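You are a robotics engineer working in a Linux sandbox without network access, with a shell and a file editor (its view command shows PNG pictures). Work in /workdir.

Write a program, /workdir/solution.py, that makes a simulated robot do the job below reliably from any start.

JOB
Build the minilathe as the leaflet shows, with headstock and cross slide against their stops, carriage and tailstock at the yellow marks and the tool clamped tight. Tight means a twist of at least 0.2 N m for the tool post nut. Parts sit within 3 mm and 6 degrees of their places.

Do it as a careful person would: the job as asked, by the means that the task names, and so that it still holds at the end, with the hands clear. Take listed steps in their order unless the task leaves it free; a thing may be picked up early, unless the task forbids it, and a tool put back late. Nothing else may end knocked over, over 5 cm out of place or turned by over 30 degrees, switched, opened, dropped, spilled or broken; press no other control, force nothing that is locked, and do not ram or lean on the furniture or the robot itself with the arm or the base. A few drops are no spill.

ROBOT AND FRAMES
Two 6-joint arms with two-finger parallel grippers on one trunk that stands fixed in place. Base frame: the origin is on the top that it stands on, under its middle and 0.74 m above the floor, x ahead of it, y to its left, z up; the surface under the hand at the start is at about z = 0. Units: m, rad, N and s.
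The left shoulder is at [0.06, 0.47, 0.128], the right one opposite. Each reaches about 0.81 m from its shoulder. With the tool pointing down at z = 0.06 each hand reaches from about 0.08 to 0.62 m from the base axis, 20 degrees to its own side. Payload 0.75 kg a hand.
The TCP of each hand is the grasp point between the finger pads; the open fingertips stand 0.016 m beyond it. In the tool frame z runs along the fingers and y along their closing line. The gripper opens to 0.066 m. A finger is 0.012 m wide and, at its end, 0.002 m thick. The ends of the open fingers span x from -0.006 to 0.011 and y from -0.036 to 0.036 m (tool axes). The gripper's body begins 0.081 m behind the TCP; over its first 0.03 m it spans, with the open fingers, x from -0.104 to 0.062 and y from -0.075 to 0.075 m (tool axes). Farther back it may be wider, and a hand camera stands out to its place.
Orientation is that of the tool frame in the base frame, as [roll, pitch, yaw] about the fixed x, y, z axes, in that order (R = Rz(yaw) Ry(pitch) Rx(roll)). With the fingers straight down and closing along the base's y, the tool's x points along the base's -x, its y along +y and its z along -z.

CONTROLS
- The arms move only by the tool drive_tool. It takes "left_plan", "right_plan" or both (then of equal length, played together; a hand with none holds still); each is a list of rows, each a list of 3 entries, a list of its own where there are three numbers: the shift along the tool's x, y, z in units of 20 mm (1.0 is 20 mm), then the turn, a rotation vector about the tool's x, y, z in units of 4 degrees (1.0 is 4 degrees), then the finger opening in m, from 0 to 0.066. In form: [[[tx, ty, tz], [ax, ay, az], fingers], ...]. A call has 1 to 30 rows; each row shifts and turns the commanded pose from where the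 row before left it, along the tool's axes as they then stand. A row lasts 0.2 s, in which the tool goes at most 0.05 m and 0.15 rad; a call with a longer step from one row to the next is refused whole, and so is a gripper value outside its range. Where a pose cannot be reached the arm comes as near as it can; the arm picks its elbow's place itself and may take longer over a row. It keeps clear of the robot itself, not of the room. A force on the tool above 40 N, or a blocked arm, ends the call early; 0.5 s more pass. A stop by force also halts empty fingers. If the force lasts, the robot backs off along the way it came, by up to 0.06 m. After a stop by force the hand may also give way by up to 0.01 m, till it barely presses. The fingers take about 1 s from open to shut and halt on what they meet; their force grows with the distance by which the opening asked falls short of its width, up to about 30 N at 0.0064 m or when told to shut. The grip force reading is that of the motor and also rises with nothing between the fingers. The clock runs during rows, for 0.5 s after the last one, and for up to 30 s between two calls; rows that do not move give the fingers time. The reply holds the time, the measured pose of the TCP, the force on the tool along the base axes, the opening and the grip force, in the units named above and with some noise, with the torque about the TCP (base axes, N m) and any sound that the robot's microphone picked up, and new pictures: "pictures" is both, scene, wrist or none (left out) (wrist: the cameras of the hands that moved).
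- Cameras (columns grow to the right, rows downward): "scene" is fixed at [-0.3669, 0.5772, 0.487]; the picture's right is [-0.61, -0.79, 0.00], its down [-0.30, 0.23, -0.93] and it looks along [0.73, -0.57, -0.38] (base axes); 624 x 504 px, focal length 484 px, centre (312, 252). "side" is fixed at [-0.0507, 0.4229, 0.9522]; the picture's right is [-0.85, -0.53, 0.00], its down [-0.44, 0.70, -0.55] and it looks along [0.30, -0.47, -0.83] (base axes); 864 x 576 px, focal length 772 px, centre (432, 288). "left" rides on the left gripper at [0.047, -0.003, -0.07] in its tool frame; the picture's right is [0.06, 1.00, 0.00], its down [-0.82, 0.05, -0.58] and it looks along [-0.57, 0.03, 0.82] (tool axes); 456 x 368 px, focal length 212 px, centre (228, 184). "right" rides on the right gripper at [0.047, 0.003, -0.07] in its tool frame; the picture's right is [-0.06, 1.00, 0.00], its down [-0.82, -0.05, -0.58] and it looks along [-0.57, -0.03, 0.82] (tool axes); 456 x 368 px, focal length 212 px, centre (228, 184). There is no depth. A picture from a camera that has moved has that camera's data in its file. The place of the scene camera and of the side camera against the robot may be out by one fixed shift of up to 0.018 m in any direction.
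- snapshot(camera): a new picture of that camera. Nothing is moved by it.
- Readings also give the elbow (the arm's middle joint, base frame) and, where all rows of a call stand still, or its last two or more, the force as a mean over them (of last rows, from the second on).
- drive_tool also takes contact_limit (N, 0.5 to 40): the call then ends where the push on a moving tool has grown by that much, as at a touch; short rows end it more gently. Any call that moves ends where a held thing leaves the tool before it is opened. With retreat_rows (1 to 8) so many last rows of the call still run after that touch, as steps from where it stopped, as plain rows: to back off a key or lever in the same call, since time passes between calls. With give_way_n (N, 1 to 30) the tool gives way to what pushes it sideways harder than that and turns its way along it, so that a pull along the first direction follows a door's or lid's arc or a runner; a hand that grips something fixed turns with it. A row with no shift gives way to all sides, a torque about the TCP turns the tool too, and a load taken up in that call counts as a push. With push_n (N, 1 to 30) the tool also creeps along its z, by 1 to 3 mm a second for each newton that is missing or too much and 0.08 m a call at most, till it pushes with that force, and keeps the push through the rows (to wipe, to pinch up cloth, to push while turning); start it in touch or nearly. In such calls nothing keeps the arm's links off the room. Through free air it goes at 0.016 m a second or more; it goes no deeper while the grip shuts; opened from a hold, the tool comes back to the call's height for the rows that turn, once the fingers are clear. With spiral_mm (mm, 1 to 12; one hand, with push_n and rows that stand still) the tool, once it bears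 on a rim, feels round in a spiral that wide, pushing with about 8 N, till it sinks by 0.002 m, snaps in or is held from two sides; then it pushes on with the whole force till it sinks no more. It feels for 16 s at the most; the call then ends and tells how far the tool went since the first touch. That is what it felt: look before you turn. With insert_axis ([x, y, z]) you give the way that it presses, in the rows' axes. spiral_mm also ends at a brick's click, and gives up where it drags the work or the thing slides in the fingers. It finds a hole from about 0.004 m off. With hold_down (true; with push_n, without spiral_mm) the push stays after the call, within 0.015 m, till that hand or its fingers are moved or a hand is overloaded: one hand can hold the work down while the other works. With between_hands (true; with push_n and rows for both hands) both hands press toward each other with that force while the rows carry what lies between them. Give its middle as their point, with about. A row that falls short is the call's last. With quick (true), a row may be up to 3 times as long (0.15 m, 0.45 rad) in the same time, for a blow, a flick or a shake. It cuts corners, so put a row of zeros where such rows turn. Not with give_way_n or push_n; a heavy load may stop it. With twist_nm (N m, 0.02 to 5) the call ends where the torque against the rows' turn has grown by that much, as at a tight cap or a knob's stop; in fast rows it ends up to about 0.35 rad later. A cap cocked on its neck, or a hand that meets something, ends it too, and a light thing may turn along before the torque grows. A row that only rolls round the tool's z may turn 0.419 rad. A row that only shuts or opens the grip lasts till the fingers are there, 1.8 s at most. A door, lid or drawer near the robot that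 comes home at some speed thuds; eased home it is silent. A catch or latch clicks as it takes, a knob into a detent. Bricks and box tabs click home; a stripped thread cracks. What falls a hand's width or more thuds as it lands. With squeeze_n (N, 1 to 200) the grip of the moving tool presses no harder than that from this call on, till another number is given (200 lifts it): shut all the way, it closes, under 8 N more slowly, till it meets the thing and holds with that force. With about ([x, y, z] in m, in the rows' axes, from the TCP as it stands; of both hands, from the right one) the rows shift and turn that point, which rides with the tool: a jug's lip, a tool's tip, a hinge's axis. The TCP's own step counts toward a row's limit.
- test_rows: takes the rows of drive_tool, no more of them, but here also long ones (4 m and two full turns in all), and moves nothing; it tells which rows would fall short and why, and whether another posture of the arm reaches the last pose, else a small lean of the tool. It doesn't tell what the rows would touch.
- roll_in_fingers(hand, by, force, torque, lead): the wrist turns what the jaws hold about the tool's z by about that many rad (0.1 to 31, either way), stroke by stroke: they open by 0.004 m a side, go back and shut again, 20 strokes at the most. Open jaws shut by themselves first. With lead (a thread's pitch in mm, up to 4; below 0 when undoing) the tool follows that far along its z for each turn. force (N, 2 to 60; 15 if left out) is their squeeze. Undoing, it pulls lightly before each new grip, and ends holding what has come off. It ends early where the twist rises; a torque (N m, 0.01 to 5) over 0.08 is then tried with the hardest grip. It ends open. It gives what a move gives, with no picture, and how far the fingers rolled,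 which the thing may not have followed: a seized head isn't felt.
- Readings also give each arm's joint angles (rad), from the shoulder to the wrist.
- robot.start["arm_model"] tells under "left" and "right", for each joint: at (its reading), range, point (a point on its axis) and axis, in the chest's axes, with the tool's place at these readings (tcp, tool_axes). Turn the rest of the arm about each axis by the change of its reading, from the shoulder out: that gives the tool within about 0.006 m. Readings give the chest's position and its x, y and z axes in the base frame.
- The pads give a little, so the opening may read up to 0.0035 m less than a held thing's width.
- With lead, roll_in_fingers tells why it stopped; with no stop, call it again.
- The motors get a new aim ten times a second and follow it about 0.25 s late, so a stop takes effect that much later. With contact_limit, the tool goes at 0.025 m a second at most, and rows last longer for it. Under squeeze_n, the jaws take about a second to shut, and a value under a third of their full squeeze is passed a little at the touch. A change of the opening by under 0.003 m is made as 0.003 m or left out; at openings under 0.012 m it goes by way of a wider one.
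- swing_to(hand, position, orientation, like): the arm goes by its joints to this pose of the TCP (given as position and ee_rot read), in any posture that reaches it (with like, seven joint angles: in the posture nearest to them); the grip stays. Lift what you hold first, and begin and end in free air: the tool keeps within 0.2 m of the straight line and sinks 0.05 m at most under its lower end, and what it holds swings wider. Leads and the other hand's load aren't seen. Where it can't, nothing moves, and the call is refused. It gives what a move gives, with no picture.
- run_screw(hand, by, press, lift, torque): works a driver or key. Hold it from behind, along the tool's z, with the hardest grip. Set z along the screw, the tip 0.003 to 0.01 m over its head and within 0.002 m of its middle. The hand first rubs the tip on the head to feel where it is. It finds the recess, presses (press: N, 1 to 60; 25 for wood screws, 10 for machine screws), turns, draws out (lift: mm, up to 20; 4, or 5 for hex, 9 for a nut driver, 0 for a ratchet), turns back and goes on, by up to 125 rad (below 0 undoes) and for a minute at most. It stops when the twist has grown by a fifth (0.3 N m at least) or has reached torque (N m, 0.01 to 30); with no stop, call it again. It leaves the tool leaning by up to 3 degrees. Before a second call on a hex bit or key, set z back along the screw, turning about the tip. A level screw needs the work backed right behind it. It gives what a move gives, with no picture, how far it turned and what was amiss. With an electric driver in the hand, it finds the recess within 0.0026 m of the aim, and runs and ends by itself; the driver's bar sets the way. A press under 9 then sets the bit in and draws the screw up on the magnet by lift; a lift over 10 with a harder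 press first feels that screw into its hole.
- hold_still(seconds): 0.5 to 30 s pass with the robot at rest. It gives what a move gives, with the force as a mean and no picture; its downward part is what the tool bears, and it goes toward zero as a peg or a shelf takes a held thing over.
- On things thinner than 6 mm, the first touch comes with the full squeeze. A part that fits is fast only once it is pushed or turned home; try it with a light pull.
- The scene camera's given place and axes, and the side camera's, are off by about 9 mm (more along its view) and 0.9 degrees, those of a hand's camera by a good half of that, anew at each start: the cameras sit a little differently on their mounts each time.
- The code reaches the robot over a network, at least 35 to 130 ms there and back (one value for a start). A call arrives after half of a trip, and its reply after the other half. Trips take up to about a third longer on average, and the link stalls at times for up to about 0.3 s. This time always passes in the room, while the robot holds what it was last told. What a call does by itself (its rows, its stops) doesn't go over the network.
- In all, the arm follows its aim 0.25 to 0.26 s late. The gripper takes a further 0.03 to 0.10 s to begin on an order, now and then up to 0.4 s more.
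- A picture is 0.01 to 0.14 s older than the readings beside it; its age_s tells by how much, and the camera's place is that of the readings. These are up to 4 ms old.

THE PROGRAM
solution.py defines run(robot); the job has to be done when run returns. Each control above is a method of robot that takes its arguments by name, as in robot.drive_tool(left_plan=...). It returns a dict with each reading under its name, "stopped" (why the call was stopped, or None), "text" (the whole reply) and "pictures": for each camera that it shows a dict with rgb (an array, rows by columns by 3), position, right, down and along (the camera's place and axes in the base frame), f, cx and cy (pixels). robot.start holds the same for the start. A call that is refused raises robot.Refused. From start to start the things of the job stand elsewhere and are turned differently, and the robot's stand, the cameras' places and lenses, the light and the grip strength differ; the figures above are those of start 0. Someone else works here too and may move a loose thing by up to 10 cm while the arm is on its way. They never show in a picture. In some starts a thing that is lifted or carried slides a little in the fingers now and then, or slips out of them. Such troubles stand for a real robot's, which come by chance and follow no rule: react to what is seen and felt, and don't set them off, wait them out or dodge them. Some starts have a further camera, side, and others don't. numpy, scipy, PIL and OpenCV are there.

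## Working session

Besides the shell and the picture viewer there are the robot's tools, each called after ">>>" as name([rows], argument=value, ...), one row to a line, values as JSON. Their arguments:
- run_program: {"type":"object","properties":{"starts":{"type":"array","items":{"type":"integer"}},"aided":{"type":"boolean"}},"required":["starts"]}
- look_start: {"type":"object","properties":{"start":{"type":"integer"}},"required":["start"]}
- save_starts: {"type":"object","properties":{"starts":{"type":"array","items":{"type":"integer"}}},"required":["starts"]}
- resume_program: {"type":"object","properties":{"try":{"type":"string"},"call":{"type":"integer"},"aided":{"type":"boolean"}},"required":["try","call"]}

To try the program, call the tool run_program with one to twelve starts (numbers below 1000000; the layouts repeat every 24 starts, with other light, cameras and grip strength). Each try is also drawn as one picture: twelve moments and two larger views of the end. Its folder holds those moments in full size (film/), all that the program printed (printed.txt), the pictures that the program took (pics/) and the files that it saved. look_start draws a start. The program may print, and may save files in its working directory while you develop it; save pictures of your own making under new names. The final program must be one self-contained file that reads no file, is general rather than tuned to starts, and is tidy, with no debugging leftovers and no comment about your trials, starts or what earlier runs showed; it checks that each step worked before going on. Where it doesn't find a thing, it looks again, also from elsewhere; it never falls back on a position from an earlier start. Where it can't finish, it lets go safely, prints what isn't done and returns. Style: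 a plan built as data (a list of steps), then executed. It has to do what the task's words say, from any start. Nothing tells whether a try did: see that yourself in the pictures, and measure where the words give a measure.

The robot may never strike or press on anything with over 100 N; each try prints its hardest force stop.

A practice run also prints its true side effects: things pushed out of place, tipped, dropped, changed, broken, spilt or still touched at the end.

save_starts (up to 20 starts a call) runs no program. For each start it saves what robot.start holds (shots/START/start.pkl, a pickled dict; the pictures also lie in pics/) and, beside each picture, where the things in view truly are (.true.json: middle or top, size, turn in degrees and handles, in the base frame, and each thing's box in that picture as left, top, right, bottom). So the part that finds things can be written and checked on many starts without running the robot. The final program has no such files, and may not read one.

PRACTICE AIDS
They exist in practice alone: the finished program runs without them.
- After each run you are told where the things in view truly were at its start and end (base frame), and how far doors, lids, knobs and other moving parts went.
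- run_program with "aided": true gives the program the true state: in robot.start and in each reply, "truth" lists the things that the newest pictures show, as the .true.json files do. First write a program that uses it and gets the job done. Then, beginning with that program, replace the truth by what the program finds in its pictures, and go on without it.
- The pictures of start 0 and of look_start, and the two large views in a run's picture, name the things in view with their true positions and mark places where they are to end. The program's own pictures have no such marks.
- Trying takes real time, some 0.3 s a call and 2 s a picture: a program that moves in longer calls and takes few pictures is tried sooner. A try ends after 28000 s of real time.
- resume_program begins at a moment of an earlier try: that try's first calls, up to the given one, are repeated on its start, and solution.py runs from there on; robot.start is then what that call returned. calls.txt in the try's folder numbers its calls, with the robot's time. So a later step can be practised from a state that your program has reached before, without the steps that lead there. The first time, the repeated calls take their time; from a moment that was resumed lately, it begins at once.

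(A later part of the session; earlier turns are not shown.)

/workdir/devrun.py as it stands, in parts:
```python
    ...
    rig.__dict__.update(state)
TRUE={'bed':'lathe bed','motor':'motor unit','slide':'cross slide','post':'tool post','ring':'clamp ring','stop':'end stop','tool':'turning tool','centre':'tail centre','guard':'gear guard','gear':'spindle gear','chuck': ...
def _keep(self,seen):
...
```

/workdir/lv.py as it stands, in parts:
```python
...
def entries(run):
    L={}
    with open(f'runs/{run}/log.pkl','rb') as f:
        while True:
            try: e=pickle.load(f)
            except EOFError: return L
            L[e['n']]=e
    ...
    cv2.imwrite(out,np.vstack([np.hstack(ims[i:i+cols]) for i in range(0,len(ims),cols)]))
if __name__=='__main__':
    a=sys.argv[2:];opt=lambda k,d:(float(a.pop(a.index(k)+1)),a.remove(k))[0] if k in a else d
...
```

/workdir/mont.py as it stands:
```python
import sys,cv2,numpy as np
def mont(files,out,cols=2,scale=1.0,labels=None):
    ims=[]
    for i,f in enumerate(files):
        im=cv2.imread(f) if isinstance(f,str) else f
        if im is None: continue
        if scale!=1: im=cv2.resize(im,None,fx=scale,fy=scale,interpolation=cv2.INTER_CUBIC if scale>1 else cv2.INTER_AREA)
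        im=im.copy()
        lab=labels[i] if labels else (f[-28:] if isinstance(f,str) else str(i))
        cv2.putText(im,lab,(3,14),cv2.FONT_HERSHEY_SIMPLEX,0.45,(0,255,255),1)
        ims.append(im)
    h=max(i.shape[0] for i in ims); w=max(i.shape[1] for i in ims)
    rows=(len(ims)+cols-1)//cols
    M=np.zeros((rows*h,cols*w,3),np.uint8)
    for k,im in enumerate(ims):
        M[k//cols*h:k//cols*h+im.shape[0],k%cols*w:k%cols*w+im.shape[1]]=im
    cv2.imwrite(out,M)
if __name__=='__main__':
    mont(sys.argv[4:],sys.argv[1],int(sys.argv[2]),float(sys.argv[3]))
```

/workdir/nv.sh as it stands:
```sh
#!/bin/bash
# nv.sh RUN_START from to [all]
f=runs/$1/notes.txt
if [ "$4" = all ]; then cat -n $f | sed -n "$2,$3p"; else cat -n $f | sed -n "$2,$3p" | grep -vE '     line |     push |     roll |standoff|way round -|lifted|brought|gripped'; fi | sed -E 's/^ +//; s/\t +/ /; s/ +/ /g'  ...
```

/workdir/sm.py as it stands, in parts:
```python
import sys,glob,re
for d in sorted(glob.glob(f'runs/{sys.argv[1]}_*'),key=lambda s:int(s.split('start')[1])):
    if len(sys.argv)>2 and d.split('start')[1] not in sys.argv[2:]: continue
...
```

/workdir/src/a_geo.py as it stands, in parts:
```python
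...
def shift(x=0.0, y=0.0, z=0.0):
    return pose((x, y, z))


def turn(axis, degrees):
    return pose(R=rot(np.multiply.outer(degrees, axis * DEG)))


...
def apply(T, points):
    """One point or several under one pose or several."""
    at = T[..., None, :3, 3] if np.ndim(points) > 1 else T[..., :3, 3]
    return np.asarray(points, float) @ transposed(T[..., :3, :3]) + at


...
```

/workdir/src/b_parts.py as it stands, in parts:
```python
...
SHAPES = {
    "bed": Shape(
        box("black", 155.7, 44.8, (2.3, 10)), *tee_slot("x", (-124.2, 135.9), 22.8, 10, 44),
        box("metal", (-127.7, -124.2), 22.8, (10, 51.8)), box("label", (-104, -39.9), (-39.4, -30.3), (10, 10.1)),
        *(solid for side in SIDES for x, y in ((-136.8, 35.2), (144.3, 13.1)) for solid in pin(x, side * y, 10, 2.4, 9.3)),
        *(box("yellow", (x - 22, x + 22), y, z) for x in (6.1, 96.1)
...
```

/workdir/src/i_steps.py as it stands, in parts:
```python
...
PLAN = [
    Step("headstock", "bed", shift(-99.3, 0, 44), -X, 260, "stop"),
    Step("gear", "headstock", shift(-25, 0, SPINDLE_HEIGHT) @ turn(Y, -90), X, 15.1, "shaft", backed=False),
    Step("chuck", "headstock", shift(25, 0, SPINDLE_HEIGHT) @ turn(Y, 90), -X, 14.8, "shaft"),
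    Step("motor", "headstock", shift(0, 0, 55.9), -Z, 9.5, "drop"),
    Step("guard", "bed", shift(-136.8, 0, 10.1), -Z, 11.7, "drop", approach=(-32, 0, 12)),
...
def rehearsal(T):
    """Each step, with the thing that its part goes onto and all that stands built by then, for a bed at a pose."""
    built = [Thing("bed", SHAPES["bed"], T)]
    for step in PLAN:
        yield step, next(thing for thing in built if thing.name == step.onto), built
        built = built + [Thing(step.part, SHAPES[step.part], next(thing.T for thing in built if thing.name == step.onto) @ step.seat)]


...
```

```bash
cd /workdir && cat > t70.py <<'E'
# estimated against true offsets of mounted parts, at the end of each tag
from lv import *
import glob
TRUE={'bed':'lathe bed','motor':'motor unit','slide':'cross slide','post':'tool post','ring':'clamp ring','stop':'end stop','tool':'turning tool','centre':'tail centre','guard':'gear guard','gear':'spindle gear','chuck':'lathe chuck','wheel':'handwheel','nut':'tool post nut'}
def tracks(run):
    L=entries(run); known={}
    for n in sorted(L):
        e=L[n]
        for t in e.get('truth') or []:
            known[t['name']+(str(t.get('id','')) if t['name']=='handwheel' else '')]=(n,t)
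        yield n,e,dict(known)
def true_off(known,step):
    if 'lathe bed' not in known: return None
    b=known['lathe bed'][1]; T=shift(*np.array(b['centre'][:2])*1000)@turn(Z,b['yaw'])
    for s,onto,built in rehearsal(T):
        if s is step:
            k=known.get(TRUE.get(s.part,s.part))
            if not k: return None
            return (np.array(k[1]['centre'])*1000-apply(onto.T@s.seat,SHAPES[s.part].centre))@T[:3,:3]
def est_off(e,step):
    th={n:(T,c) for n,T,c,s in e['things']}
    if step.part not in th or th[step.part][1]!=step.onto: return None
    T=th['bed'][0]
    for s,onto,built in rehearsal(T):
        if s is step: return (apply(th[s.part][0],SHAPES[s.part].centre)-apply(onto.T@s.seat,SHAPES[s.part].centre))@T[:3,:3]
if __name__=='__main__':
  parts=sys.argv[2].split(','); ax=int(sys.argv[3])
  for d in sorted(glob.glob(f'runs/{sys.argv[1]}_*')):
    rows=list(tracks(d[5:])); out=[]
    for i,(n,e,known) in enumerate(rows):
        if e['things'] and (i+1==len(rows) or rows[i+1][1]['tag']!=e['tag']) and not e['tag'].startswith('take'):
            w=[]
            for step in PLAN:
                if step.part in parts:
                    a,b=est_off(e,step),true_off(known,step)
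                    if a is not None and b is not None: w.append(f"{a[ax]:.1f}|{b[ax]:.1f}")
            if w: out.append(f"p{n+1} {e['tag'].replace('mount ','')[:5]}: "+' '.join(w))
    print(d[5:]); print('   '+'; '.join(out[:int(sys.argv[4]) if len(sys.argv)>4 else 99]))
E
OMP_NUM_THREADS=1 python3 t70.py 030 headstock,gear,chuck 0 9
```

```text
030_start26
   p80 heads: 0.5|0.4; p104 gear: 9.8|10.4 8.7|9.2; p115 heads: 0.7|0.4 -0.5|-0.8; p142 chuck: 1.0|0.4 -0.4|0.2 1.7|1.8; p144 inspe: 0.8|0.4 -0.4|0.2 1.4|1.8; p166 motor: 0.7|0.4 -0.5|0.2 1.4|1.8; p168 inspe: 0.8|0.4 -0.6|0.2 1.5|1.8; p179 gear: 0.5|1.4 -0.6|1.2 1.2|1.8; p205 guard: 1.2|1.4 -0.2|1.2 1.9|1.8
030_start28
   p215 heads: -0.3|0.1; p231 set d: 0.5|0.1; p252 gear: 2.4|3.2 1.1|1.9; p254 inspe: 3.2|3.2 1.7|1.9; p266 heads: 0.6|0.2 -0.9|-1.1; p268 inspe: 0.7|0.2 -0.9|-1.1; p279 gear: 3.5|3.2 2.2|2.9; p281 inspe: 3.8|3.2 2.5|2.9; p291 heads: 0.5|0.1 -1.0|-1.1
030_start30
   p112 heads: 0.6|0.4; p128 set d: 0.5|0.4; p150 gear: 0.9|2.3 -0.6|0.6; p153 inspe: 1.4|2.3 -0.3|0.6; p162 gear: 3.7|4.2 2.9|3.8; p164 inspe: 4.3|4.2 3.1|3.8; p173 heads: 0.4|1.1 -1.0|0.6; p194 chuck: 1.4|1.1 -0.3|0.6 1.4|1.3; p196 inspe: 0.3|1.1 -1.2|0.6 0.4|1.3
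030_start32
   
030_start33
   p83 heads: 1.6|1.4; p85 inspe: 1.4|1.4; p96 heads: 0.3|0.4; p112 gear: 1.1|1.4 -0.2|0.2; p114 inspe: 1.5|1.4 0.4|0.2; p134 chuck: 0.4|0.4 -0.9|-0.8 0.4|0.8; p149 set d: 0.3|0.4 -1.1|-0.8 0.3|0.8; p164 motor: 0.2|0.4 -0.9|-0.8 0.3|0.8; p187 guard: 0.3|0.4 -0.8|-0.8 0.6|0.8
030_start36
   p81 heads: 0.6|0.4; p100 gear: 3.3|3.4 2.0|3.2; p102 inspe: 3.9|3.4 2.5|3.2; p113 heads: 0.5|0.4 -1.0|-0.8; p115 inspe: 0.6|0.4 -1.0|-0.8; p127 gear: 2.7|3.4 1.1|2.2; p129 inspe: 3.3|3.4 1.8|2.2; p141 heads: 0.9|0.4 -0.8|-0.8; p164 chuck: 0.2|0.4 -1.1|-0.8 1.0|0.8
030_start37
   p171 heads: 0.7|0.2
030_start40
   p82 heads: 0.6|0.4; p109 gear: 2.9|3.2 1.3|-3.0; p111 inspe: 3.0|3.2 1.4|-3.0; p122 heads: 0.5|0.4 -1.1|-5.8; p124 inspe: 0.3|0.4 -1.0|-5.8; p134 gear: 0.1|0.4 -0.1|-4.4; p154 chuck: 0.3|0.4 0.0|-4.4 0.8|1.0; p170 set d: 0.3|0.4 -0.0|-4.4 0.8|1.0; p188 motor: 0.2|0.4 0.1|-4.4 0.7|1.0
030_start42
   p97 heads: 0.6|0.4; p111 set d: 0.7|0.4; p136 gear: 5.7|5.4 4.1|5.2; p146 heads: 0.7|0.4 -1.0|-0.8; p148 inspe: 0.6|0.4 -0.8|-0.8; p158 gear: 3.0|3.4 1.6|3.2; p160 inspe: 3.8|3.4 2.3|3.2; p170 heads: 0.4|0.4 -1.3|0.2; p193 chuck: 1.1|0.4 -0.7|0.2 1.3|0.8
030_start43
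   p112 heads: 0.7|0.4; p133 gear: 1.2|1.4 0.1|1.2; p182 chuck: 0.3|0.4 -0.8|-0.8 1.0|0.8; p185 inspe: 0.3|0.4 -0.8|-0.8 1.0|0.8; p213 motor: 0.3|0.4 -0.8|-0.8 1.0|0.8; p238 guard: 0.7|0.4 -0.4|-0.8 1.4|0.8; p264 carri: 0.5|0.4 -0.6|-0.8 1.1|0.8; p282 slide: 0.5|0.4 -0.6|-0.8 1.2|0.8; p304 post: 0.5|0.4 -0.6|-0.8 1.1|0.8
030_start44
   p205 heads: 0.4|0.2; p230 gear: 0.9|0.7 -1.6|-1.3; p232 inspe: 1.2|0.7 -1.3|-1.3; p240 gear: 1.4|0.7 0.4|0.9; p242 inspe: 1.3|0.7 0.4|0.9; p252 heads: 0.5|0.7 -0.5|0.1; p287 chuck: 0.3|-0.7 -0.8|-1.3; p297 set d: 0.3|-0.7 -0.8|-1.3; p335 chuck: -0.1|1.0 -1.2|0.3
030_start45
   p81 heads: 0.6|0.4; p101 gear: 3.4|3.4 2.4|3.2; p103 inspe: 3.3|3.4 2.2|3.2; p114 heads: 0.2|0.4 -1.0|-0.8; p136 chuck: 0.6|0.4 -0.7|-0.8 1.0|0.8; p153 motor: 0.3|0.4 -0.8|-0.8 0.7|0.8; p176 guard: 0.4|0.4 -0.7|-0.8 0.7|0.8; p206 carri: 0.4|0.4 -0.7|-0.8 0.7|0.8; p208 inspe: 0.3|0.4 -0.8|-0.8 0.8|0.8
```

```bash
cd /workdir && sed -n 170,334p src/f_find.py; OMP_NUM_THREADS=1 python3 lv.py 030_start40 83 84 85 86 92 108 125 125r -S 2 -c 4 -z 2 -y 215
```

```text
        poses = poses @ pose(-shape.centre)
        scores = rate(poses, 256)
        return poses[np.argsort(-scores)], np.sort(scores)[::-1]

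    def spots(self, low, high, count):
        """The places between two corners where the pictures agree that something unexplained lies."""
        grid = np.stack(np.meshgrid(np.arange(low[0], high[0], 5), np.arange(low[1], high[1], 5), (7, 19, 33), [1]), -1)[..., 0, :]
        total, seen = np.sum([self.gains(n, (grid @ lens.T).astype(np.float32), OUTSIDE) for n, lens in enumerate(self.lenses)], 0)
        heat = cv2.GaussianBlur((total - 2.5) / (seen + 1), (0, 0), 1.2)
        top = heat.max(2)
        rows, columns = np.nonzero((top == cv2.dilate(top, np.ones((9, 9)))) & (top > -1.6))
        best = np.argsort(-top[rows, columns])[:count]
        rows, columns = rows[best], columns[best]
        return grid[rows, columns, heat[rows, columns].argmax(1), :3].astype(float)

    def polish(self, name, T, views, widths=(2, 1.2, 0.8), spread=six(5, 10)):
        """A thing fitted to its edges from a rough pose, with the evidence for it."""
        shape = SHAPES[name]
        thing = Thing(name, shape, T)
        near = [t for t in self.known if t.shape.distance(apply(inv(t.T), [thing.middle])) < shape.radius + 60]
        found = fit(thing, [self.pictures[n] for n in views], near, widths, np.diag(spread))
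        length, borne = np.sum([(e.length, e.length * e.support()) for e in found] + [(5, 0)], 0)
        evidence = self.score(shape, thing.T[None], views, 256)[0] / 10 + 3 * (borne - 0.45 * length)
        doubt = 0.04 * np.clip(np.abs(clearance(near, apply(thing.T, shape.corners)).min()) - 2, 0, 10) + 0.03 * (thing.T[2, 2] < 0.8)
        return Find(thing, evidence - abs(evidence) * doubt, borne / length)


def distinct(shape, poses, count, apart=0.35):
    """The first few poses that differ from one another."""
    probes = apply(poses, shape.centre + shape.radius * np.array([Z, -Z] if shape.round else [X, Y, Z, -X, -Y, -Z]))
    chosen, free = [], np.ones(len(poses), bool)
    while free.any() and len(chosen) < count:
        chosen.append(free.argmax())
        free &= norm(probes - probes[chosen[-1]]).mean(1) > apart * shape.radius
    return poses[chosen]


def level_poses(xs, ys, yaws):
    return np.array([shift(x, y) for x, y in product(xs, ys)])[:, None] @ turn(Z, yaws)


def find_room(search):
    """Places the room by where the table's colour gives way to the walls', ahead and to the right."""
    def wall(points):
        points = np.insert(points, [2, 2], (0, 1), -1)
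        gains = sum(search.gains(n, points @ lens.T, MATERIAL["wall"])[0] for n, lens in enumerate(search.lenses))
        return np.cumsum(gains.sum(1)).argmin()

    out, along = np.arange(500, 850, 2.0), np.linspace(200, 560, 60)
    grid = np.stack(np.meshgrid(out, along, indexing="ij"), -1)
    return Thing("room", ROOM, shift(out[wall(grid * (1, -1))], -out[wall(grid[..., ::-1] * (1, -1))]))


def find_fixture(search, name, xs, ys, yaw):
    """Finds something large that stands level, within ranges of place and turn."""
    shape, views = SHAPES[name], range(len(search.pictures))
    poses = level_poses(np.arange(*xs, 20), np.arange(*ys, 20), np.arange(-yaw, yaw + 1, min(yaw, 12))).reshape(-1, 4, 4)
    best = search.climb(shape, poses, views, six((10, 10, 0), (0, 0, min(yaw / 3, 5))), kept=3)[0][0]
    trials = [best @ twin for twin in (shift(), turn(Z, 180) if yaw == 180 else shift(0, 25), shift(0, -25))]
    return max(search.polish(name, T, views, (8, 5, 3, 1.5), six((20, 20, 0.01), (0.01, 0.01, 3))) for T in trials)


SIDE_UP = [turn(X, degrees) for degrees in (0, 90, 180, 270)] + [turn(Y, 90), turn(Y, -90)]
BOX_TURNS = np.array([turn(Z, degrees) @ up for up in SIDE_UP for degrees in (0, 90, 180, 270)])


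def resting_poses(shape, spot, ground, count=600):
    """Poses in which a part might lie at a spot: upright, on any other side, or propped up."""
    sides = BOX_TURNS[RANDOM.integers(24, size=count) % RANDOM.choice((4, 24), count)]
    lean = RANDOM.normal(size=(count, 3)) * RANDOM.choice((0, 16 * DEG), (count, 1))
    poses = pose(R=rot(lean)) @ turn(Z, RANDOM.uniform(0, 90, count)) @ sides @ pose(-shape.centre)
    lowest = apply(poses, shape.corners[::3])[..., 2].min(1)
    aside = RANDOM.normal(size=(count, 2)) * shape.radius / 2.5 * RANDOM.random((count, 1))
    return moved(poses, np.c_[spot[:2] + aside, ground + RANDOM.uniform(-1, 8, count) - lowest])


def improve(search, name, body, views, rounds=4):
    """The likeliest pose of a part whose body fills about the same room as at a given pose, whichever way round."""
    shape, best = SHAPES[name], Find(None, -np.inf, 0)
    for attempt in range(rounds):
        twins = body @ BOX_TURNS @ pose(-shape.body)
        trials = list(distinct(shape, twins[np.argsort(-search.score(shape, twins, views, 128))], 8))
        if attempt:
            shaken = stepped(body, RANDOM.normal(size=(10, 6)) * six(5, 0 if shape.round else 18)) @ pose(-shape.body)
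            trials = trials[:4] + list(shaken)
        finds = sorted(search.polish(name, T, views[:4], (4, 2, 1.2)) for T in trials)
        before, best = best, max(best, *(search.polish(name, find.thing.T, views) for find in finds[-3:]))
        body = best.thing.T @ pose(shape.body)
        if best.support > CLEAR_SUPPORT or (attempt and best.evidence < 1.03 * before.evidence):
            break
    return best


def identify(search, spot, names):
    """The parts that might lie at a spot, each in its likeliest pose."""
    views = search.views_of(spot, 8)
    ground = min(200 - cast(search.known, np.r_[spot[:2], 200], -Z[None])[0][0], 12)
    poses = {name: resting_poses(SHAPES[name], spot, ground) for name in names}
    scores = {name: search.score(SHAPES[name], poses[name][:300], views[:5], 32).max() for name in names}
    best = Find(None, -np.inf, 0)
    for attempt in range(3):
        for name in sorted(names, key=scores.get, reverse=True)[:3]:
            shape = SHAPES[name]
            trials = resting_poses(shape, spot, ground, 1500) if attempt else poses[name]
            if scores[name] >= min(0.5 * max(scores.values()), *sorted(scores.values())[-1:]):
                climbed = search.climb(shape, trials, views, six(2 + shape.radius / 8, 12))[0]
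                best = max(best, *(search.polish(name, T, views, (3, 1.6, 0.9)) for T in distinct(shape, climbed, 2)))
        if best.support > CLEAR_SUPPORT or best.evidence < LEAST_EVIDENCE:
            break
    finds = rivals(search, best.thing, names, views) if best.evidence > 0 else []
    return [find for find in finds if find.evidence > LEAST_EVIDENCE]


def rivals(search, thing, names, views):
    """The best pose of a roughly placed thing, and of each named part that looks like it."""
    finds = [improve(search, thing.name, thing.T @ pose(thing.shape.body), views)]
    for name in sorted(set(names) & set(LOOK_ALIKE) - {thing.name}) if thing.name in LOOK_ALIKE else ():
        best = max(finds).thing
        finds.append(improve(search, name, best.T @ pose(best.shape.body), views, 1 if max(finds).support > CLEAR_SUPPORT else 3))
    return finds


@cache
def twins(shape):
    """The turns about a shape's body that change few of its edges, each with the marks that it would remove and add."""
    found = []
    for twin in pose(shape.body) @ BOX_TURNS @ pose(-shape.body):
        turned = apply(twin, shape.marks)
        removed, added = (cKDTree(b).query(a)[0] > 1 for a, b in ((shape.marks, turned), (turned, shape.marks)))
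        if 0.01 < added.mean() < 0.42:
            found.append((twin, removed, added))
    return found


def other_way_round(thing, pictures, others):
    """The likeliest other way round for a thing, and by how many telltale edge marks the pictures favour it."""
    def borne(T, telltale):
        trial = Thing(thing.name, thing.shape, T)
        found = [Edges(picture, trial, [t for t in others if picture.may_show(t)] + [trial], 3, 2) for picture in pictures]
        return sum((e.match(e.now()[1], 0.7)[1] / 0.8 - 0.45 * e.trust)[telltale[e.index]].sum() for e in found)

    ways = [(thing.T @ twin, borne(thing.T @ twin, added) - borne(thing.T, removed)) for twin, removed, added in twins(thing.shape)]
    return max(ways, key=lambda way: way[1], default=(thing.T, -np.inf))


def share_out(places, names):
    """Given the finds at each of several places, gives each named part the place that makes most sense in all."""
    table = [[max((f for f in finds if f.thing.name == name), default=Find(None, 0, 0)) for finds in places] for name in names]
    rows, columns = linear_sum_assignment([[find.evidence for find in row] for row in table], maximize=True)
    return [table[row][column] for row, column in zip(rows, columns) if table[row][column].thing]


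def find_parts(search, names, spots):
    """Goes through the spots till each named part has been seen clearly. Returns the finds at each place."""
    places, wanted = [], set(names)
    for spot in spots:
        if wanted and clearance([max(finds).thing for finds in places], spot[None], False) > 14:
            finds = identify(search, spot, sorted(wanted | (set(names) & set(LOOK_ALIKE) if wanted & set(LOOK_ALIKE) else set())))
            if finds:
                places.append(finds)
                search.explain(max(finds).thing)
                seen = [find.thing.name for find in share_out(places, names) if find.support > FAIR_SUPPORT]
                wanted = {name for name in names if seen.count(name) < names.count(name)}
    return places
```

View /workdir/v/a.png

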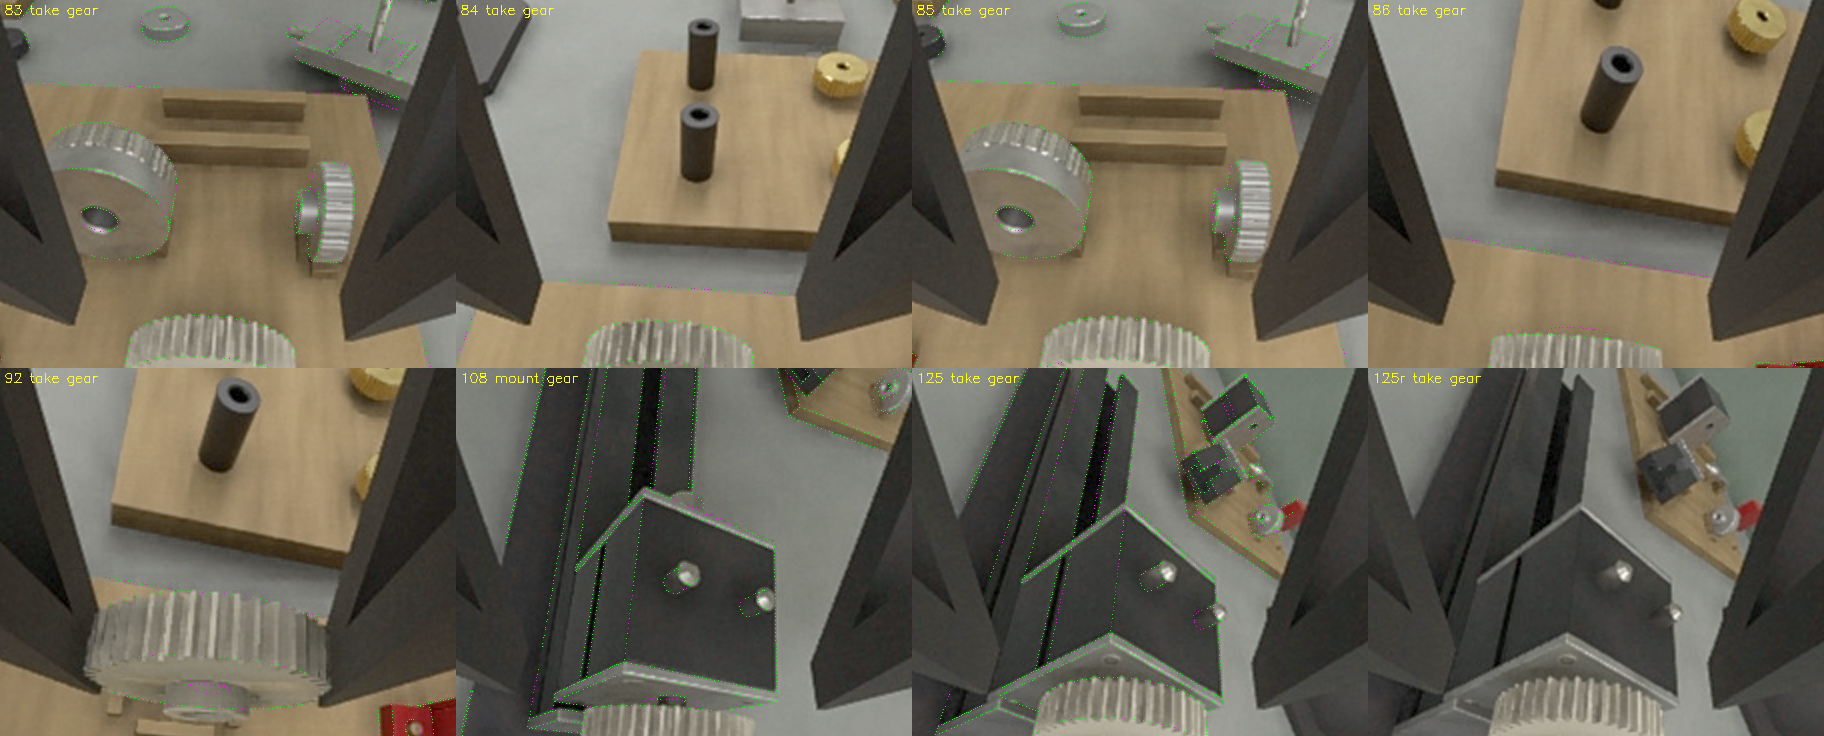

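```bash
cd /workdir && W=230 ./nv.sh 030_start28 51 72 all; echo; W=230 ./nv.sh 030_start37 25 68 all; echo;  W=230 ./nv.sh 030_start44 47 70 all
```

```text
51 664 c143 p116 DRAG right 16 [[ -0.31 -0.95 0. 274.42]
52 [ 0.95 -0.31 0. -172.41]] []
53 680 c150 p121 gripped [-0.01 0.06 0.45 0.16 0.22 -0.15] 0.88/564 width 45.9 45.6
54 682 c152 p122 drag [ 3.25 14.64 -0. ] [ 0.54 -0.04 -0. ] pull [0. 0. 0.] force [-4.0, -27.7, 18.3] [ 166.48 -267.25] 177.3 0.87/472 46.3
55 684 c153 p122 STOP stopped in row 3 (right hand): the force on the tool passed its limit at 40 N (the readings are from after the stop); the commanded pose is now the measured one ]] stops so far: 1, the hardest at 40 N stopped
56	making room: the right arm stopped short
57 689 c157 p124 STEP headstock
58 689 c157 p124 DRAG right 16 [[ -0.29 -0.96 0. 276.37]
59 [ 0.96 -0.29 0. -171.41]] []
60 703 c165 p128 gripped [0.36 0.04 0.8 0.06 0.27 0.23] 0.88/559 width 45.9 45.6
61 705 c167 p129 drag [ 3.4 14.61 -0. ] [ 0.35 0.07 -0. ] pull [0. 0. 0.] force [-4.6, -27.8, 18.7] [ 166.9 -264.62] 176.5 0.87/467 46.3
62 707 c168 p129 STOP stopped in row 3 (right hand): the force on the tool passed its limit at 40 N (the readings are from after the stop); the commanded pose is now the measured one ]] stops so far: 2, the hardest at 40 N stopped
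63	making room: the right arm stopped short
64 712 c172 p131 STEP headstock
65 712 c172 p131 DRAG right 16 [[ -0.29 -0.96 0. 276.43]
66 [ 0.96 -0.29 0. -171.49]] []
67 727 c182 p137 gripped [-0.56 0.18 -0.02 0.07 -0.09 0.25] 0.88/563 width 45.9 45.6
68 730 c184 p138 drag [ 3.46 14.6 -0. ] [ 0.04 0.09 -0. ] pull [0. 0. 0.] force [-3.4, -29.6, 19.4] [ 166.9 -264.63] 176.5 0.86/465 46.4
69 731 c185 p138 STOP stopped in row 3 (right hand): the force on the tool passed its limit at 42 N (the readings are from after the stop); the commanded pose is now the measured one ]] stops so far: 3, the hardest at 42 N stopped
70	making room: the right arm stopped short
71 736 c189 p140 STEP headstock
72 736 c189 p140 DRAG right 16 [[ -0.29 -0.96 0. 276.4 ]

25 539 c101 p86 DRAG right 6 [[ 1. -0.05 0. 260.59]
26 [ 0.05 1. 0. -239.42]] []
27 562 c108 p90 gripped [ 0.85 0.34 -0.25 0.05 0.18 -0.11] 0.90/401 width 46.0 45.6
28 564 c110 p91 drag [14.98 0.76 0. ] [ 1.67 -0.13 -0. ] pull [0. 0. 0.] force [-18.5, -13.7, 10.4] [ 185.5 -243.09] 2.7 0.91/369 46.0
29 566 c112 p92 drag [14.98 0.8 0. ] [ 2.96 0.2 -0. ] pull [3.99 0.27 0. ] force [-19.4, -10.3, 7.5] [ 185.88 -242.98] 2.8 0.91/355 46.0
30 568 c114 p93 drag [14.78 0.66 0. ] [ 4.34 0.21 -0. ] pull [7.6 0.45 0. ] force [-19.7, -10.3, 3.8] [ 186.67 -242.88] 2.8 0.92/344 46.0
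31 570 c116 p94 drag [14. 0.5 0. ] [ 3.45 0.44 -0. ] pull [10.73 0.58 0. ] force [-22.1, -7.7, 2.0] [ 187.33 -242.6 ] 2.9 0.90/334 46.0
32 572 c118 p95 drag [13.34 0.18 0. ] [9.22 0.85 0. ] pull [13.9 0.6 0. ] force [-14.3, -1.5, -9.9] [ 193.26 -242.27] 3.2 0.91/316 46.0
33 574 c120 p96 drag [15. 0.14 0. ] [6.91 0.87 0. ] pull [15.14 0.4 0. ] force [-23.1, -10.4, 1.5] [ 196.14 -241.83] 3.3 0.92/308 46.0
34 576 c122 p97 drag [15. -0.23 0. ] [ 3.47 0.03 -0. ] pull [17.56 0.18 0. ] force [-23.4, -8.4, 1.6] [ 197.03 -241.92] 3.4 0.90/308 46.0
35 578 c124 p98 drag [15. -0.3 0. ] [14.05 -0.73 0. ] pull [21.02 0.1 0. ] force [-18.0, -4.1, -7.7] [ 205.93 -243.12] 3.4 0.88/310 46.0
36 581 c126 p99 drag [9.75 0.88 0. ] [ 7.23 -0.49 0. ] pull [21.3 0.23 0. ] force [-15.1, -2.6, -9.9] [ 210.89 -243.57] 3.3 0.92/303 46.0
37 583 c128 p100 drag [14.92 1.59 0. ] [7.51 0.95 0. ] pull [22.06 0.64 0. ] force [-20.8, -6.5, -4.8] [ 214.67 -243.54] 3.7 0.92/303 46.0
38 585 c130 p101 drag [14.92 1.59 0. ] [9.02 1.11 0. ] pull [23.99 0.82 0. ] force [-18.8, -3.9, -9.9] [ 221.39 -242.84] 3.8 0.79/304 46.0
39 587 c132 p102 drag [9.29 0.9 0. ] [ 8.8 -0.73 0. ] pull [23.98 0.9 0.01] force [-4.2, 3.6, -12.2] [ 229.94 -243.62] 3.4 0.78/312 46.0
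40 590 c134 p103 drag [14.77 2.64 0. ] [11.08 1.26 0. ] pull [23.96 1.38 0.01] force [-19.1, -6.3, -2.1] [ 241.94 -242.57] 3.6 0.76/308 46.0
41 592 c136 p104 drag [14.89 1.78 0. ] [10.64 1.55 0. ] pull [23.94 1.71 0.01] force [-15.9, -3.9, -5.7] [ 251.83 -241.67] 4.0 0.65/307 46.0
42 594 c138 p105 drag [8.84 1. 0.01] [7.76 1.02 0. ] pull [23.94 1.69 0.01] force [-13.5, -1.5, -4.9] [ 259.47 -240.93] 4.0 0.63/307 46.0
43 599 c142 p107 STEP headstock
44 599 c142 p107 STEP headstock
45 599 c142 p107 plan headstock right cost 1.8 stop 0 w 45 tilt 15 15
46 609 c144 p108 standoff right [-1.6 -0.94 0.63 0.02 -0.33 -0.14] 0.92/323
47 609 c144 p108 way round -10.5
48 616 c150 p113 gripped [-0.1 0.11 0.65 0.17 0.13 0.21] 0.90/327 width 45.6 45.4
49 619 c152 p115 lifted [-1.8 -0.3 -3.8 -0.02 0.27 0.09] 0.89/304 trim [ 0. 0.02 0.24 0. -0.15 -0. ]
50 619 c152 p115 plan headstock right cost 0.7 stop 0 w 46 tilt 14 15
51 631 c154 p116 brought [-3.06 -1.27 0.97 -0.16 0.29 0.21] 0.85/308 slip [ 0.08 0.1 0.01 -0.07 0.06 0.15]
52 633 c155 p117 line 3.3 [ 0.04 -0.61 12.42] 0.4 0.87/308 0.57/88
53 635 c156 p118 line 3.6 [ 0.05 -0.67 1.52] 0.2 0.90/310 0.66/105
54 636 c157 p119 line -0.2 [ 0.02 -0.27 -0.81] 0.3 0.89/310 0.62/111
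55 637 c158 p120 line 2.6 [-0.01 0.09 0.48] 0.3 0.89/310 0.64/105
56 638 c159 p121 push 4.1 -> 257.9 [-0.08 1.17 -0.31] 0.4 0 bias [-0.03 0.47 0.12] onto [-0. -0.06 -0. ] 0.89/312 0.58/112
57 639 c160 p122 push 5.2 -> 252.2 [-0.07 0.92 -0.57] 0.2 0 bias [-0.05 0.65 -0.16] onto [-0.01 -0.14 -0. ] 0.86/316 0.54/127
58 641 c161 p123 lost bed 0.37/193
59	headstock: the bed isn't where it was
60 644 c163 p124 push -12 -> 249.3 [ 0.04 -0.56 1.02] 0.2 0 bias [ 0.02 -0.23 0.65] onto [ 0.03 -0.03 0. ] 0.87/315 0.00/0
61 645 c164 p125 push -12 -> 262.1 [ 0.01 -0.1 1.2 ] 0.1 0 bias [ 0.02 -0.23 0.65] onto [ 0.02 -0.02 0. ] 0.89/310 0.00/0
62 657 c167 p127 brought [ 2.99 -0.16 0.45 0. -0.17 -0.21] 0.89/306 slip [-0.14 -0.05 0.08 0.01 -0.11 -0.19]
63 664 c173 p133 down [ 1.06 0.09 -1.02 0.05 -0.29 -0.02]
64 670 c178 p136 lies [ 0.62 -0.18 -1.78 -0.21 0.06 -0.46] 0.92/289
65 670 c178 p136 MISSED [('bed', inf)]
66 685 c182 p142 refit bed 519 1699
67 685 c182 p142 STEP headstock
68 685 c182 p142 plan headstock right cost 3.7 stop 0 w 45 tilt 30 30

47 609 c123 p100 DRAG right 7 [[ -0.82 0.58 0. 262.54]
48 [ -0.58 -0.82 0. -114.7 ]] []
49 630 c131 p106 gripped [ 0.55 -0.65 0.24 0.07 0.08 -0.09] 0.94/553 width 45.8 45.6
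50 632 c133 p107 drag [ 1.84 -14.89 0. ] [-0.64 -8.52 -0. ] pull [0. 0. 0.] force [4.5, 20.5, -8.0] [243.16 -64.17] -170.1 0.95/508 45.8
51 634 c135 p108 drag [ 4. -14.46 0. ] [ 0.64 -9.43 0. ] pull [ 0.74 -1.91 0. ] force [2.4, 18.0, -9.4] [243.24 -71.33] -167.3 0.95/511 45.8
52 636 c137 p109 drag [ 4.93 -10.13 0. ] [ 1.02 -6.58 0. ] pull [ 1.75 -3.42 0. ] force [0.5, 19.3, -6.5] [244.08 -76.41] -165.4 0.95/512 45.8
53 638 c139 p110 drag [ 6.18 -13.67 0. ] [ 2.67 -11.69 -0. ] pull [ 2.93 -4.48 0. ] force [-2.4, 19.5, -5.1] [245.81 -85.87] -162.0 0.95/520 46.1
54 640 c141 p111 drag [ 7.44 -13.03 0. ] [ 3.77 -11.23 0. ] pull [ 3.98 -5.08 0. ] force [-1.6, 18.4, -4.7] [248.74 -94.73] -158.7 0.95/519 46.1
55 642 c143 p112 drag [ 6.55 -6.48 0. ] [ 0.69 -2.03 0. ] pull [ 5.08 -5.61 0. ] force [-4.5, 19.6, 0.0] [249.42 -96.65] -158.1 0.94/518 46.1
56 644 c145 p113 drag [ 8.57 -12.31 0. ] [ 5.81 -12.71 0. ] pull [ 6.84 -6.95 0. ] force [-4.8, 17.8, -5.1] [ 254.09 -106.3 ] -154.1 0.95/484 46.1
57 646 c147 p114 drag [ 9.33 -11.75 0. ] [ 5.57 -10.24 0. ] pull [ 7.67 -6.83 0. ] force [-7.4, 17.9, -3.2] [ 258.35 -114.49] -150.7 0.94/488 46.4
58 649 c149 p115 drag [ 7.62 -5.67 0. ] [ 0.39 -0.78 -0. ] pull [ 8.8 -7.28 0. ] force [-13.9, 12.5, 5.2] [ 258.62 -115.13] -150.5 0.94/486 46.4
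59 651 c151 p116 drag [ 7.24 -4.81 0. ] [ 0.92 -1.28 0. ] pull [10.96 -8.75 0. ] force [-15.1, 16.3, 4.3] [ 259.45 -116.31] -150.1 0.94/483 46.4
60 652 c153 p117 drag [ 6.18 -3.25 0. ] [ 0.35 -0.79 -0. ] pull [12.86 -9.81 0. ] force [-17.9, 11.7, 6.9] [ 259.88 -117.1 ] -150.0 0.94/487 46.4
61 654 c155 p118 drag [ 5.67 -2.31 0. ] [ 0.34 -0.32 -0. ] pull [ 14.61 -10.54 0. ] force [-21.1, 11.0, 8.2] [ 260.16 -117.42] -149.9 0.95/490 46.4
62 656 c157 p119 drag [ 5.36 -1.96 0. ] [ 1.79 -1.72 0. ] pull [ 16.21 -11.14 0. ] force [-20.2, 18.4, 11.1] [ 261.35 -118.64] -149.4 0.94/534 46.7
63 662 c161 p121 STEP headstock
64 662 c161 p121 DRAG right 2 [[ -0.82 0.58 0. 266.68]
65 [ -0.58 -0.82 0. -127.74]] []
66 675 c168 p126 gripped [-0.42 0.3 0.13 0.21 0.11 0.07] 0.88/547 width 45.8 45.6
67 677 c170 p127 drag [ 7.51 -12.98 0. ] [ 2.54 -8.41 -0. ] pull [0. 0. 0.] force [4.7, 18.2, -10.1] [ 263.38 -124.8 ] -147.1 0.88/507 45.8
68 679 c172 p128 drag [ 4.63 -4.9 0. ] [ 0.5 -1.09 -0. ] pull [ 1.49 -1.37 0. ] force [2.6, 17.0, -9.8] [ 263.69 -126.04] -146.6 0.90/511 45.8
69 681 c174 p129 drag [ 4.02 -3.2 0. ] [ 0.37 -0.73 -0. ] pull [ 2.73 -2.52 0. ] force [0.9, 19.1, -6.9] [ 263.94 -126.62] -146.4 0.90/508 45.8
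70 686 c178 p131 STEP headstock
```

```bash
cd /workdir && cat src/d_arm.py
```

```text
from src.a_geo import *  # dev


# ---------------------------------------------------------------- one arm

UPPER_ARM, FOREARM, WRIST_TO_TCP = np.array([59.55, 0, 300]), 300.0, 200.0
# The part of each joint's range that is used: elbow up, and clear of the stretched elbow and wrist.
JOINT_LOW = np.array([-75, -75, 24, -135, 8, -173]) * DEG
JOINT_HIGH = np.array([75, 68, 165, 135, 124, 173]) * DEG
OUTWARD_WAIST = 63 * DEG
FLANGE = turn(Y, 90)[:3, :3]
OPEN = 66.0
FINGERTIP = np.array([3.0, 0, 16])
# How far an aim has to lead each joint to overcome its friction; how that grows, and how the joint sags, per N m of the
# arm's own weight; and how far the joint gives per N mm of load.
DEAD_BAND = np.array([0.14, 0.19, 0.33, 0.07, 0.07, 0.2]) * DEG
BAND_GROWTH = np.array([0, 0.082, 0, 0, 0, 0]) * DEG
SAG = np.array([0, 0.14, 0.16, 0.7, 0.5, 0]) * DEG
GIVE = DEG / np.array([1800, 4500, 4300, 440, 700, 200])
# Spread of an arm's errors: joint zeros, camera mount, place and lean of the foot, flex under its own weight, and a
# rest in each joint that changes with the posture.
POSTURE_SPREAD = np.array([0.05, 0.05, 0.05, 0.1, 0.1, 0.1]) * DEG
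CALIBRATION_SPREAD = np.r_[np.array([1, 0.4, 0.4, 2.5, 2.5, 2.5]) * DEG, six((0.4, 0.3, 0.7), 0.4), six((4, 4, 1.5), 0.3)[:5],
                           np.full(3, 0.15 * DEG), POSTURE_SPREAD]


class Arm:
    """Kinematics, calibration and present state of one arm. Joint angles are as the right arm counts them."""

    def __init__(self, name, start):
        self.name = name
        self.side = side = 1 if name == "left" else -1
        self.shoulder = (np.array(start["arm_model"][name]["point"][1]) + start["chest position"]) * 1000
        self.signs = np.array([-side, 1, 1, -side, 1, -side])
        along = unit(np.array([-0.573, 0.034 * side, 0.819]))
        right = unit(np.cross([-0.817, 0.049 * side, -0.574], along))
        self.mount = pose((47.3, -2.8 * side, -70), np.c_[right, np.cross(along, right), along])
        self.calibration = np.zeros(len(CALIBRATION_SPREAD))
        self.read(start)
        self.aim, self.trim, self.anchored, self.fingers, self.load = self.q, np.zeros(6), False, OPEN, 0
        self.parked = self.station(0, 300, 0, 0, 480)

    def frames(self, q):
        """Tool pose as the motors tell it, with a point on each joint's axis and the axes."""
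        R = rot(q[..., None] * np.array([Z, Y, Y, X, Y, X]) - np.outer(np.arange(6) == 2, Y * np.pi / 2))
        for joint in range(1, 6):
            R[..., joint, :, :] = R[..., joint - 1, :, :] @ R[..., joint, :, :]
        elbow = self.shoulder + R[..., 1, :, :] @ UPPER_ARM
        wrist = elbow + R[..., 2, :, 0] * FOREARM
        points = np.stack(np.broadcast_arrays(self.shoulder, self.shoulder, elbow, wrist, wrist, wrist), -2)
        axes = transposed(R)[..., np.arange(6), (2, 1, 1, 0, 1, 0), :]
        return pose(wrist + WRIST_TO_TCP * R[..., 5, :, 0], R[..., 5, :, :] @ FLANGE), points, axes

    def jacobian(self, q, about=(0, 0, 0)):
        """How a point given in the tool's frame shifts, and the tool turns, with each joint."""
        T, points, axes = self.frames(q)
        return transposed(np.concatenate([np.cross(axes, apply(T, about)[..., None, :] - points), axes], -1))

    def weight_torque(self, q):
        """Torque of the arm's own weight on each joint, N m."""
        T, points, axes = self.frames(q)
        shoulder, elbow, wrist = np.moveaxis(points[..., 1:4, :], -2, 0)
        centres = np.stack([0.3 * shoulder + 0.7 * elbow, (elbow + wrist) / 2, apply(T, (-10, 0, -110))], -2)
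        levers = (centres[..., None, :, :] - points[..., None, :]) / 1000
        torques = 7.7 * (levers[..., 0] * axes[..., 1:2] - levers[..., 1] * axes[..., :1])
        return (torques * (np.arange(6)[:, None] <= (1, 2, 5))).sum(-1)

    def errors(self, q, calibration):
        """What has to be added to the joint readings, and the pose that takes the told foot to the true one."""
        c, zero = calibration, 0 * calibration[..., :1]
        flex = np.concatenate([zero, zero, c[..., 17:20], zero], -1) * self.weight_torque(q)
        foot = nudge(pose(self.shoulder), np.concatenate([c[..., 12:17], zero], -1)) @ pose(-self.shoulder)
        return c[..., :6] + c[..., 20:] + flex, foot

    def tool(self, q=None, calibration=None):
        """True pose of the tool."""
        q = self.q if q is None else q
        offsets, foot = self.errors(q, self.calibration if calibration is None else calibration)
        return foot @ self.frames(q + offsets)[0]

    def eye(self, calibration=None):
        """True pose of the hand camera in the tool's frame."""
        error = (self.calibration if calibration is None else calibration)[..., 6:12]
        return nudge(pose(FINGERTIP), error) @ pose(-FINGERTIP) @ self.mount

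    def camera(self, q=None, calibration=None):
        return self.tool(q, calibration) @ self.eye(calibration)

    @property
    def T(self):
        """What the hand holds is placed against its camera."""
        return self.camera()

    def solve(self, T, exact=True):
        """Joint readings at which the tool is truly at T; not a number where the arm can't get there."""
        T = inv(self.errors(self.q, self.calibration)[1]) @ T
        x, y, z = np.moveaxis(T[..., :3, 3] - WRIST_TO_TCP * T[..., :3, 2] - self.shoulder, -1, 0)
        out, upper, kink = np.hypot(x, y), norm(UPPER_ARM), np.arctan2(UPPER_ARM[0], UPPER_ARM[2])
        reach, waist = np.clip(np.hypot(out, z), 20, upper + FOREARM - 0.1), np.arctan2(y, x)
        shoulder = np.arctan2(out, z) - kink - np.arccos((upper ** 2 + reach ** 2 - FOREARM ** 2) / (2 * upper * reach))
        elbow = np.pi + kink - np.arccos((upper ** 2 + FOREARM ** 2 - reach ** 2) / (2 * upper * FOREARM))
        forearm = rot(Z * waist[..., None]) @ rot(Y * (shoulder + elbow - np.pi / 2)[..., None])
        M = transposed(forearm) @ T[..., :3, :3] @ FLANGE.T
        q = np.stack([waist, shoulder, elbow, np.arctan2(M[..., 1, 0], -M[..., 2, 0]),
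                      np.arccos(np.clip(M[..., 0, 0], -1, 1)), np.arctan2(M[..., 0, 1], M[..., 0, 2])], -1)
        q = q - self.errors(q if exact else self.q, self.calibration)[0]
        within = ((q > JOINT_LOW) & (q < JOINT_HIGH)).all(-1) & (self.side * q[..., 0] < OUTWARD_WAIST)
        return np.where(within[..., None], q, np.nan)

    def station(self, waist, reach, roll, tilt=15, height=415):
        """A posture with the wrist at a reach and height, turned toward the other arm by the waist, and the tool down."""
        return self.solve(shift(*self.shoulder[:2]) @ turn(Z, -self.side * waist) @ shift(reach, 0, height) @ turn(Z, roll)
                          @ turn(Y, 180 + tilt) @ shift(0, 0, WRIST_TO_TCP))

    def read(self, reply):
        """Takes the readings of a reply; the fine position reading sharpens the coarse joint angles."""
        name = self.name
        q = np.array(reply[name + "_joint angles"])[[0, 1, 3, 4, 5, 6]] * self.signs
        told = pose(np.array(reply[name + "_position"]) * 1000, Rotation.from_euler("xyz", reply[name + "_ee_rot"]).as_matrix())
        weights = 1 / six(0.07, 0.06)
        J = self.jacobian(q) * weights[:, None]
        self.q = q + np.linalg.solve(J.T @ J + np.eye(6) / 0.0006 ** 2, J.T @ (gap(self.frames(q)[0], told) * weights))
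        self.width, self.twist = reply[name + "_gripper_width"] * 1000, -told[:3, 2] @ reply[name + "_moment"]

    def aims(self, postures, push=(0, 0, 0), about=(0, 0, 0)):
        """The aims that take the joints through postures against their friction, pushing with a point of the tool."""
        change = np.diff(postures, axis=0, prepend=[self.q])
        lead = np.sign(change) * (np.abs(change) > 0.02 * DEG)
        loads = np.asarray(push) @ self.jacobian(postures, about)[:, :3] + self.load * self.jacobian(postures, FINGERTIP)[:, 2]
        weight = self.weight_torque(postures)
        return postures - SAG * weight - self.trim + (DEAD_BAND + BAND_GROWTH * np.abs(weight)) * lead + GIVE * loads, lead[-1]

    def rows(self, aims):
        """Rows that lead the commanded pose through joint aims, and the aim that each row ends at."""
        path = [self.aim]
        for aim in aims:
            count = excess = 1
            while excess >= 1:
                count = int(np.ceil(count * excess))
                part = np.linspace(path[-1], aim, count + 1)
                poses = self.frames(part)[0]
                steps = gap(poses[:-1], poses[1:])
                excess = max(norm(steps[:, :3]).max() / 42, norm(steps[:, 3:]).max() / 0.14)
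            path += list(part[1:])
        poses = self.frames(np.array(path))[0]
        steps = inv(poses[:-1]) @ poses[1:]
        return [[(s[:3, 3] / 20).tolist(), (rotvec(s) / (4 * DEG)).tolist(), self.fingers / 1000] for s in steps], path[1:]
```

```bash
cd /workdir && W=260 ./nv.sh 030_start30 120 136 all; echo; W=200 ./nv.sh 030_start28 203 232 all; OMP_NUM_THREADS=1 python3 lv.py 030_start30 200 202 203 204 -S 1 -c 4; cp v/a.png v/b.png;  OMP_NUM_THREADS=1 python3 lv.py 030_start45 455 456 457 458 -S 1 -c 4; cp v/a.png v/c.png; OMP_NUM_THREADS=1 python3 lv.py 030_start28 307 309 310 311 -S 1 -c 4; python3 -c "
import cv2,numpy as np
cv2.imwrite('v/a.png',np.vstack([cv2.imread(f'v/{x}.png') for x in 'bca']))"
```

```text
120 868 c242 p194 STEP headstock
121 878 c245 p196 inspected heads 1.8/0.8/1.2 
122 -> heads 0.4/0.3/0.6
123 878 c245 p196 STEP motor
124 878 c245 p196 plan motor right cost 7.6 drop 0 w 44 tilt 45 45
125 889 c248 p197 standoff right [-0.79 3.13 -0.79 0.04 -0.57 -0.82] 0.89/361
126 889 c248 p197 way round -15.3
127 896 c253 p201 gripped [ 0.47 0.65 -0.44 0.15 0.14 0.06] 0.90/385 width 43.6 43.6
128 899 c255 p203 lifted [-0.75 0.44 -4.5 -0.09 0.55 -0.02] 0.90/360 trim [ 0. 0.27 -0.28 -0.16 0.21 0.28]
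129 899 c255 p203 plan motor right cost 3.9 drop 0 w 44 tilt 45 45
130 901 c256 p203 STOP stopped in row 4 (right hand): the force on the tool passed its limit at 40 N (the readings are from after the stop); the commanded pose is now the measured one ]] stops so far: 1, the hardest at 40 N stopped in row 4 (right hand): the f
131	motor: the right arm stopped short
132 902 c257 p203 STEP motor
133 902 c257 p203 plan motor right cost 7.9 drop 0 w 44 tilt 40 45
134 904 c258 p203 STOP stopped in row 4 (right hand): the force on the tool passed its limit at 40 N (the readings are from after the stop); the commanded pose is now the measured one ]] stops so far: 2, the hardest at 40 N stopped in row 4 (right hand): the f
135	motor: the right arm stopped short
136 905 c259 p203 STEP motor

203 1186 c416 p292 standoff left [-1.23 -0.35 0.48 -0.7 -0.19 -0.2 ] 0.77/64
204 1186 c416 p292 way round -30.2
205 1193 c421 p296 gripped [-0.49 -0.14 -0.01 -0.45 -0.42 0.17] 0.85/72 width 46.3 47
206 1196 c423 p298 lifted [-0.04 0.33 -0.52 -0.04 -0.23 -0.34] 0.77/53 trim [ 0. -0.02 0.1 0.05 -0.12 0.03]
207 1196 c423 p298 plan chuck left cost 9.4 shaft 0 w 46 tilt 2 60
208 1202 c424 p299 brought [ 3.58 -1.34 0.18 0.03 0.27 0.13] 0.76/48 slip [ 0.02 0.32 -0.11 0.45 0.07 0.01]
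209 1204 c425 p300 line 1.0 [-0.03 -3.3 29.97] 1.0 0.78/49 0.91/184
210 1206 c426 p301 line 0.7 [-0.13 -4.12 29.88] 1.0 0.78/49 0.88/188
211 1208 c427 p302 line 1.1 [-0.24 -5. 29.02] 1.4 0.77/50 0.87/189
212 1210 c428 p303 line 1.4 [-0.23 -4.59 28.83] 1.5 0.75/47 0.88/195
213 1211 c429 p304 line 1.4 [-0.26 -4.58 28.47] 1.0 0.71/46 0.88/206
214 1213 c430 p305 push 2.9 -> 15.9 [-0.43 -4.98 28.35] 0.7 1 bias [0. 0. 0.] onto [0.17 0.07 0.06] 0.72/47 0.90/210
215 1216 c431 p306 push 2.5 -> 15.6 [-0.53 -4.35 28.46] 0.5 2 bias [0. 0. 0.] onto [ 0.26 -0.02 0.06] 0.71/47 0.89/221
216 1219 c432 p307 push 2.5 -> 15.6 [-0.61 -4.05 28.53] 0.4 3 bias [0. 0. 0.] onto [ 0.7 -0.12 0.03] 0.70/50 0.90/224
217 1221 c433 p308 push 2.5 -> 14.4 [-0.63 -3.86 28.58] 0.9 0 bias [0. 0. 0.] onto [ 0.74 -0.09 0.02] 0.65/50 0.91/228
218 1223 c434 p309 push 1.5 -> 14.9 [-0.54 -2.86 28.61] 1.2 1 bias [0. 0. 0.] onto [0.59 0. 0.06] 0.65/47 0.89/239
219 1226 c435 p310 push 2.5 -> 13.9 [-0.43 -2.26 28.64] 1.3 0 bias [0. 0. 0.] onto [0.05 0.04 0.17] 0.70/46 0.88/253
220	chuck: the left arm can't reach
221 1227 c436 p310 STEP chuck
222 1227 c436 p310 plan chuck left cost 12.3 rest 0 w 46 tilt 91 1
223 1232 c437 p310 STOP stopped in row 6 (left hand): the force on the tool passed its limit at 40 N (the readings are from after the stop); the commanded pose is now the measured one 0]] stops so far
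224	chuck: the left arm stopped short
225 1233 c438 p310 STEP chuck
226 1233 c438 p310 plan chuck left cost 12.8 rest 0 w 46 tilt 91 1
227 1247 c442 p311 brought [ 0.51 8.46 -20.66 3.04 1.53 0.72] 0.80/52 slip [-0.05 -0.25 -0.05 0.49 -0.01 0.02]
228 1251 c445 p314 down [-0.07 2.11 1.62 0.34 0.12 0.06]
229 1258 c450 p317 lies [ 2.26 0.08 -0.32 0.11 0.58 0.04] 0.67/56
230 1258 c450 p317 STEP chuck
231 1258 c450 p317 plan chuck right cost 3.5 shaft 0 w 47 tilt 1 15
232 1270 c453 p318 standoff right [ 3.56 0.8 1.63 0.18 0.42 -0.4 ] 0.51/64
```

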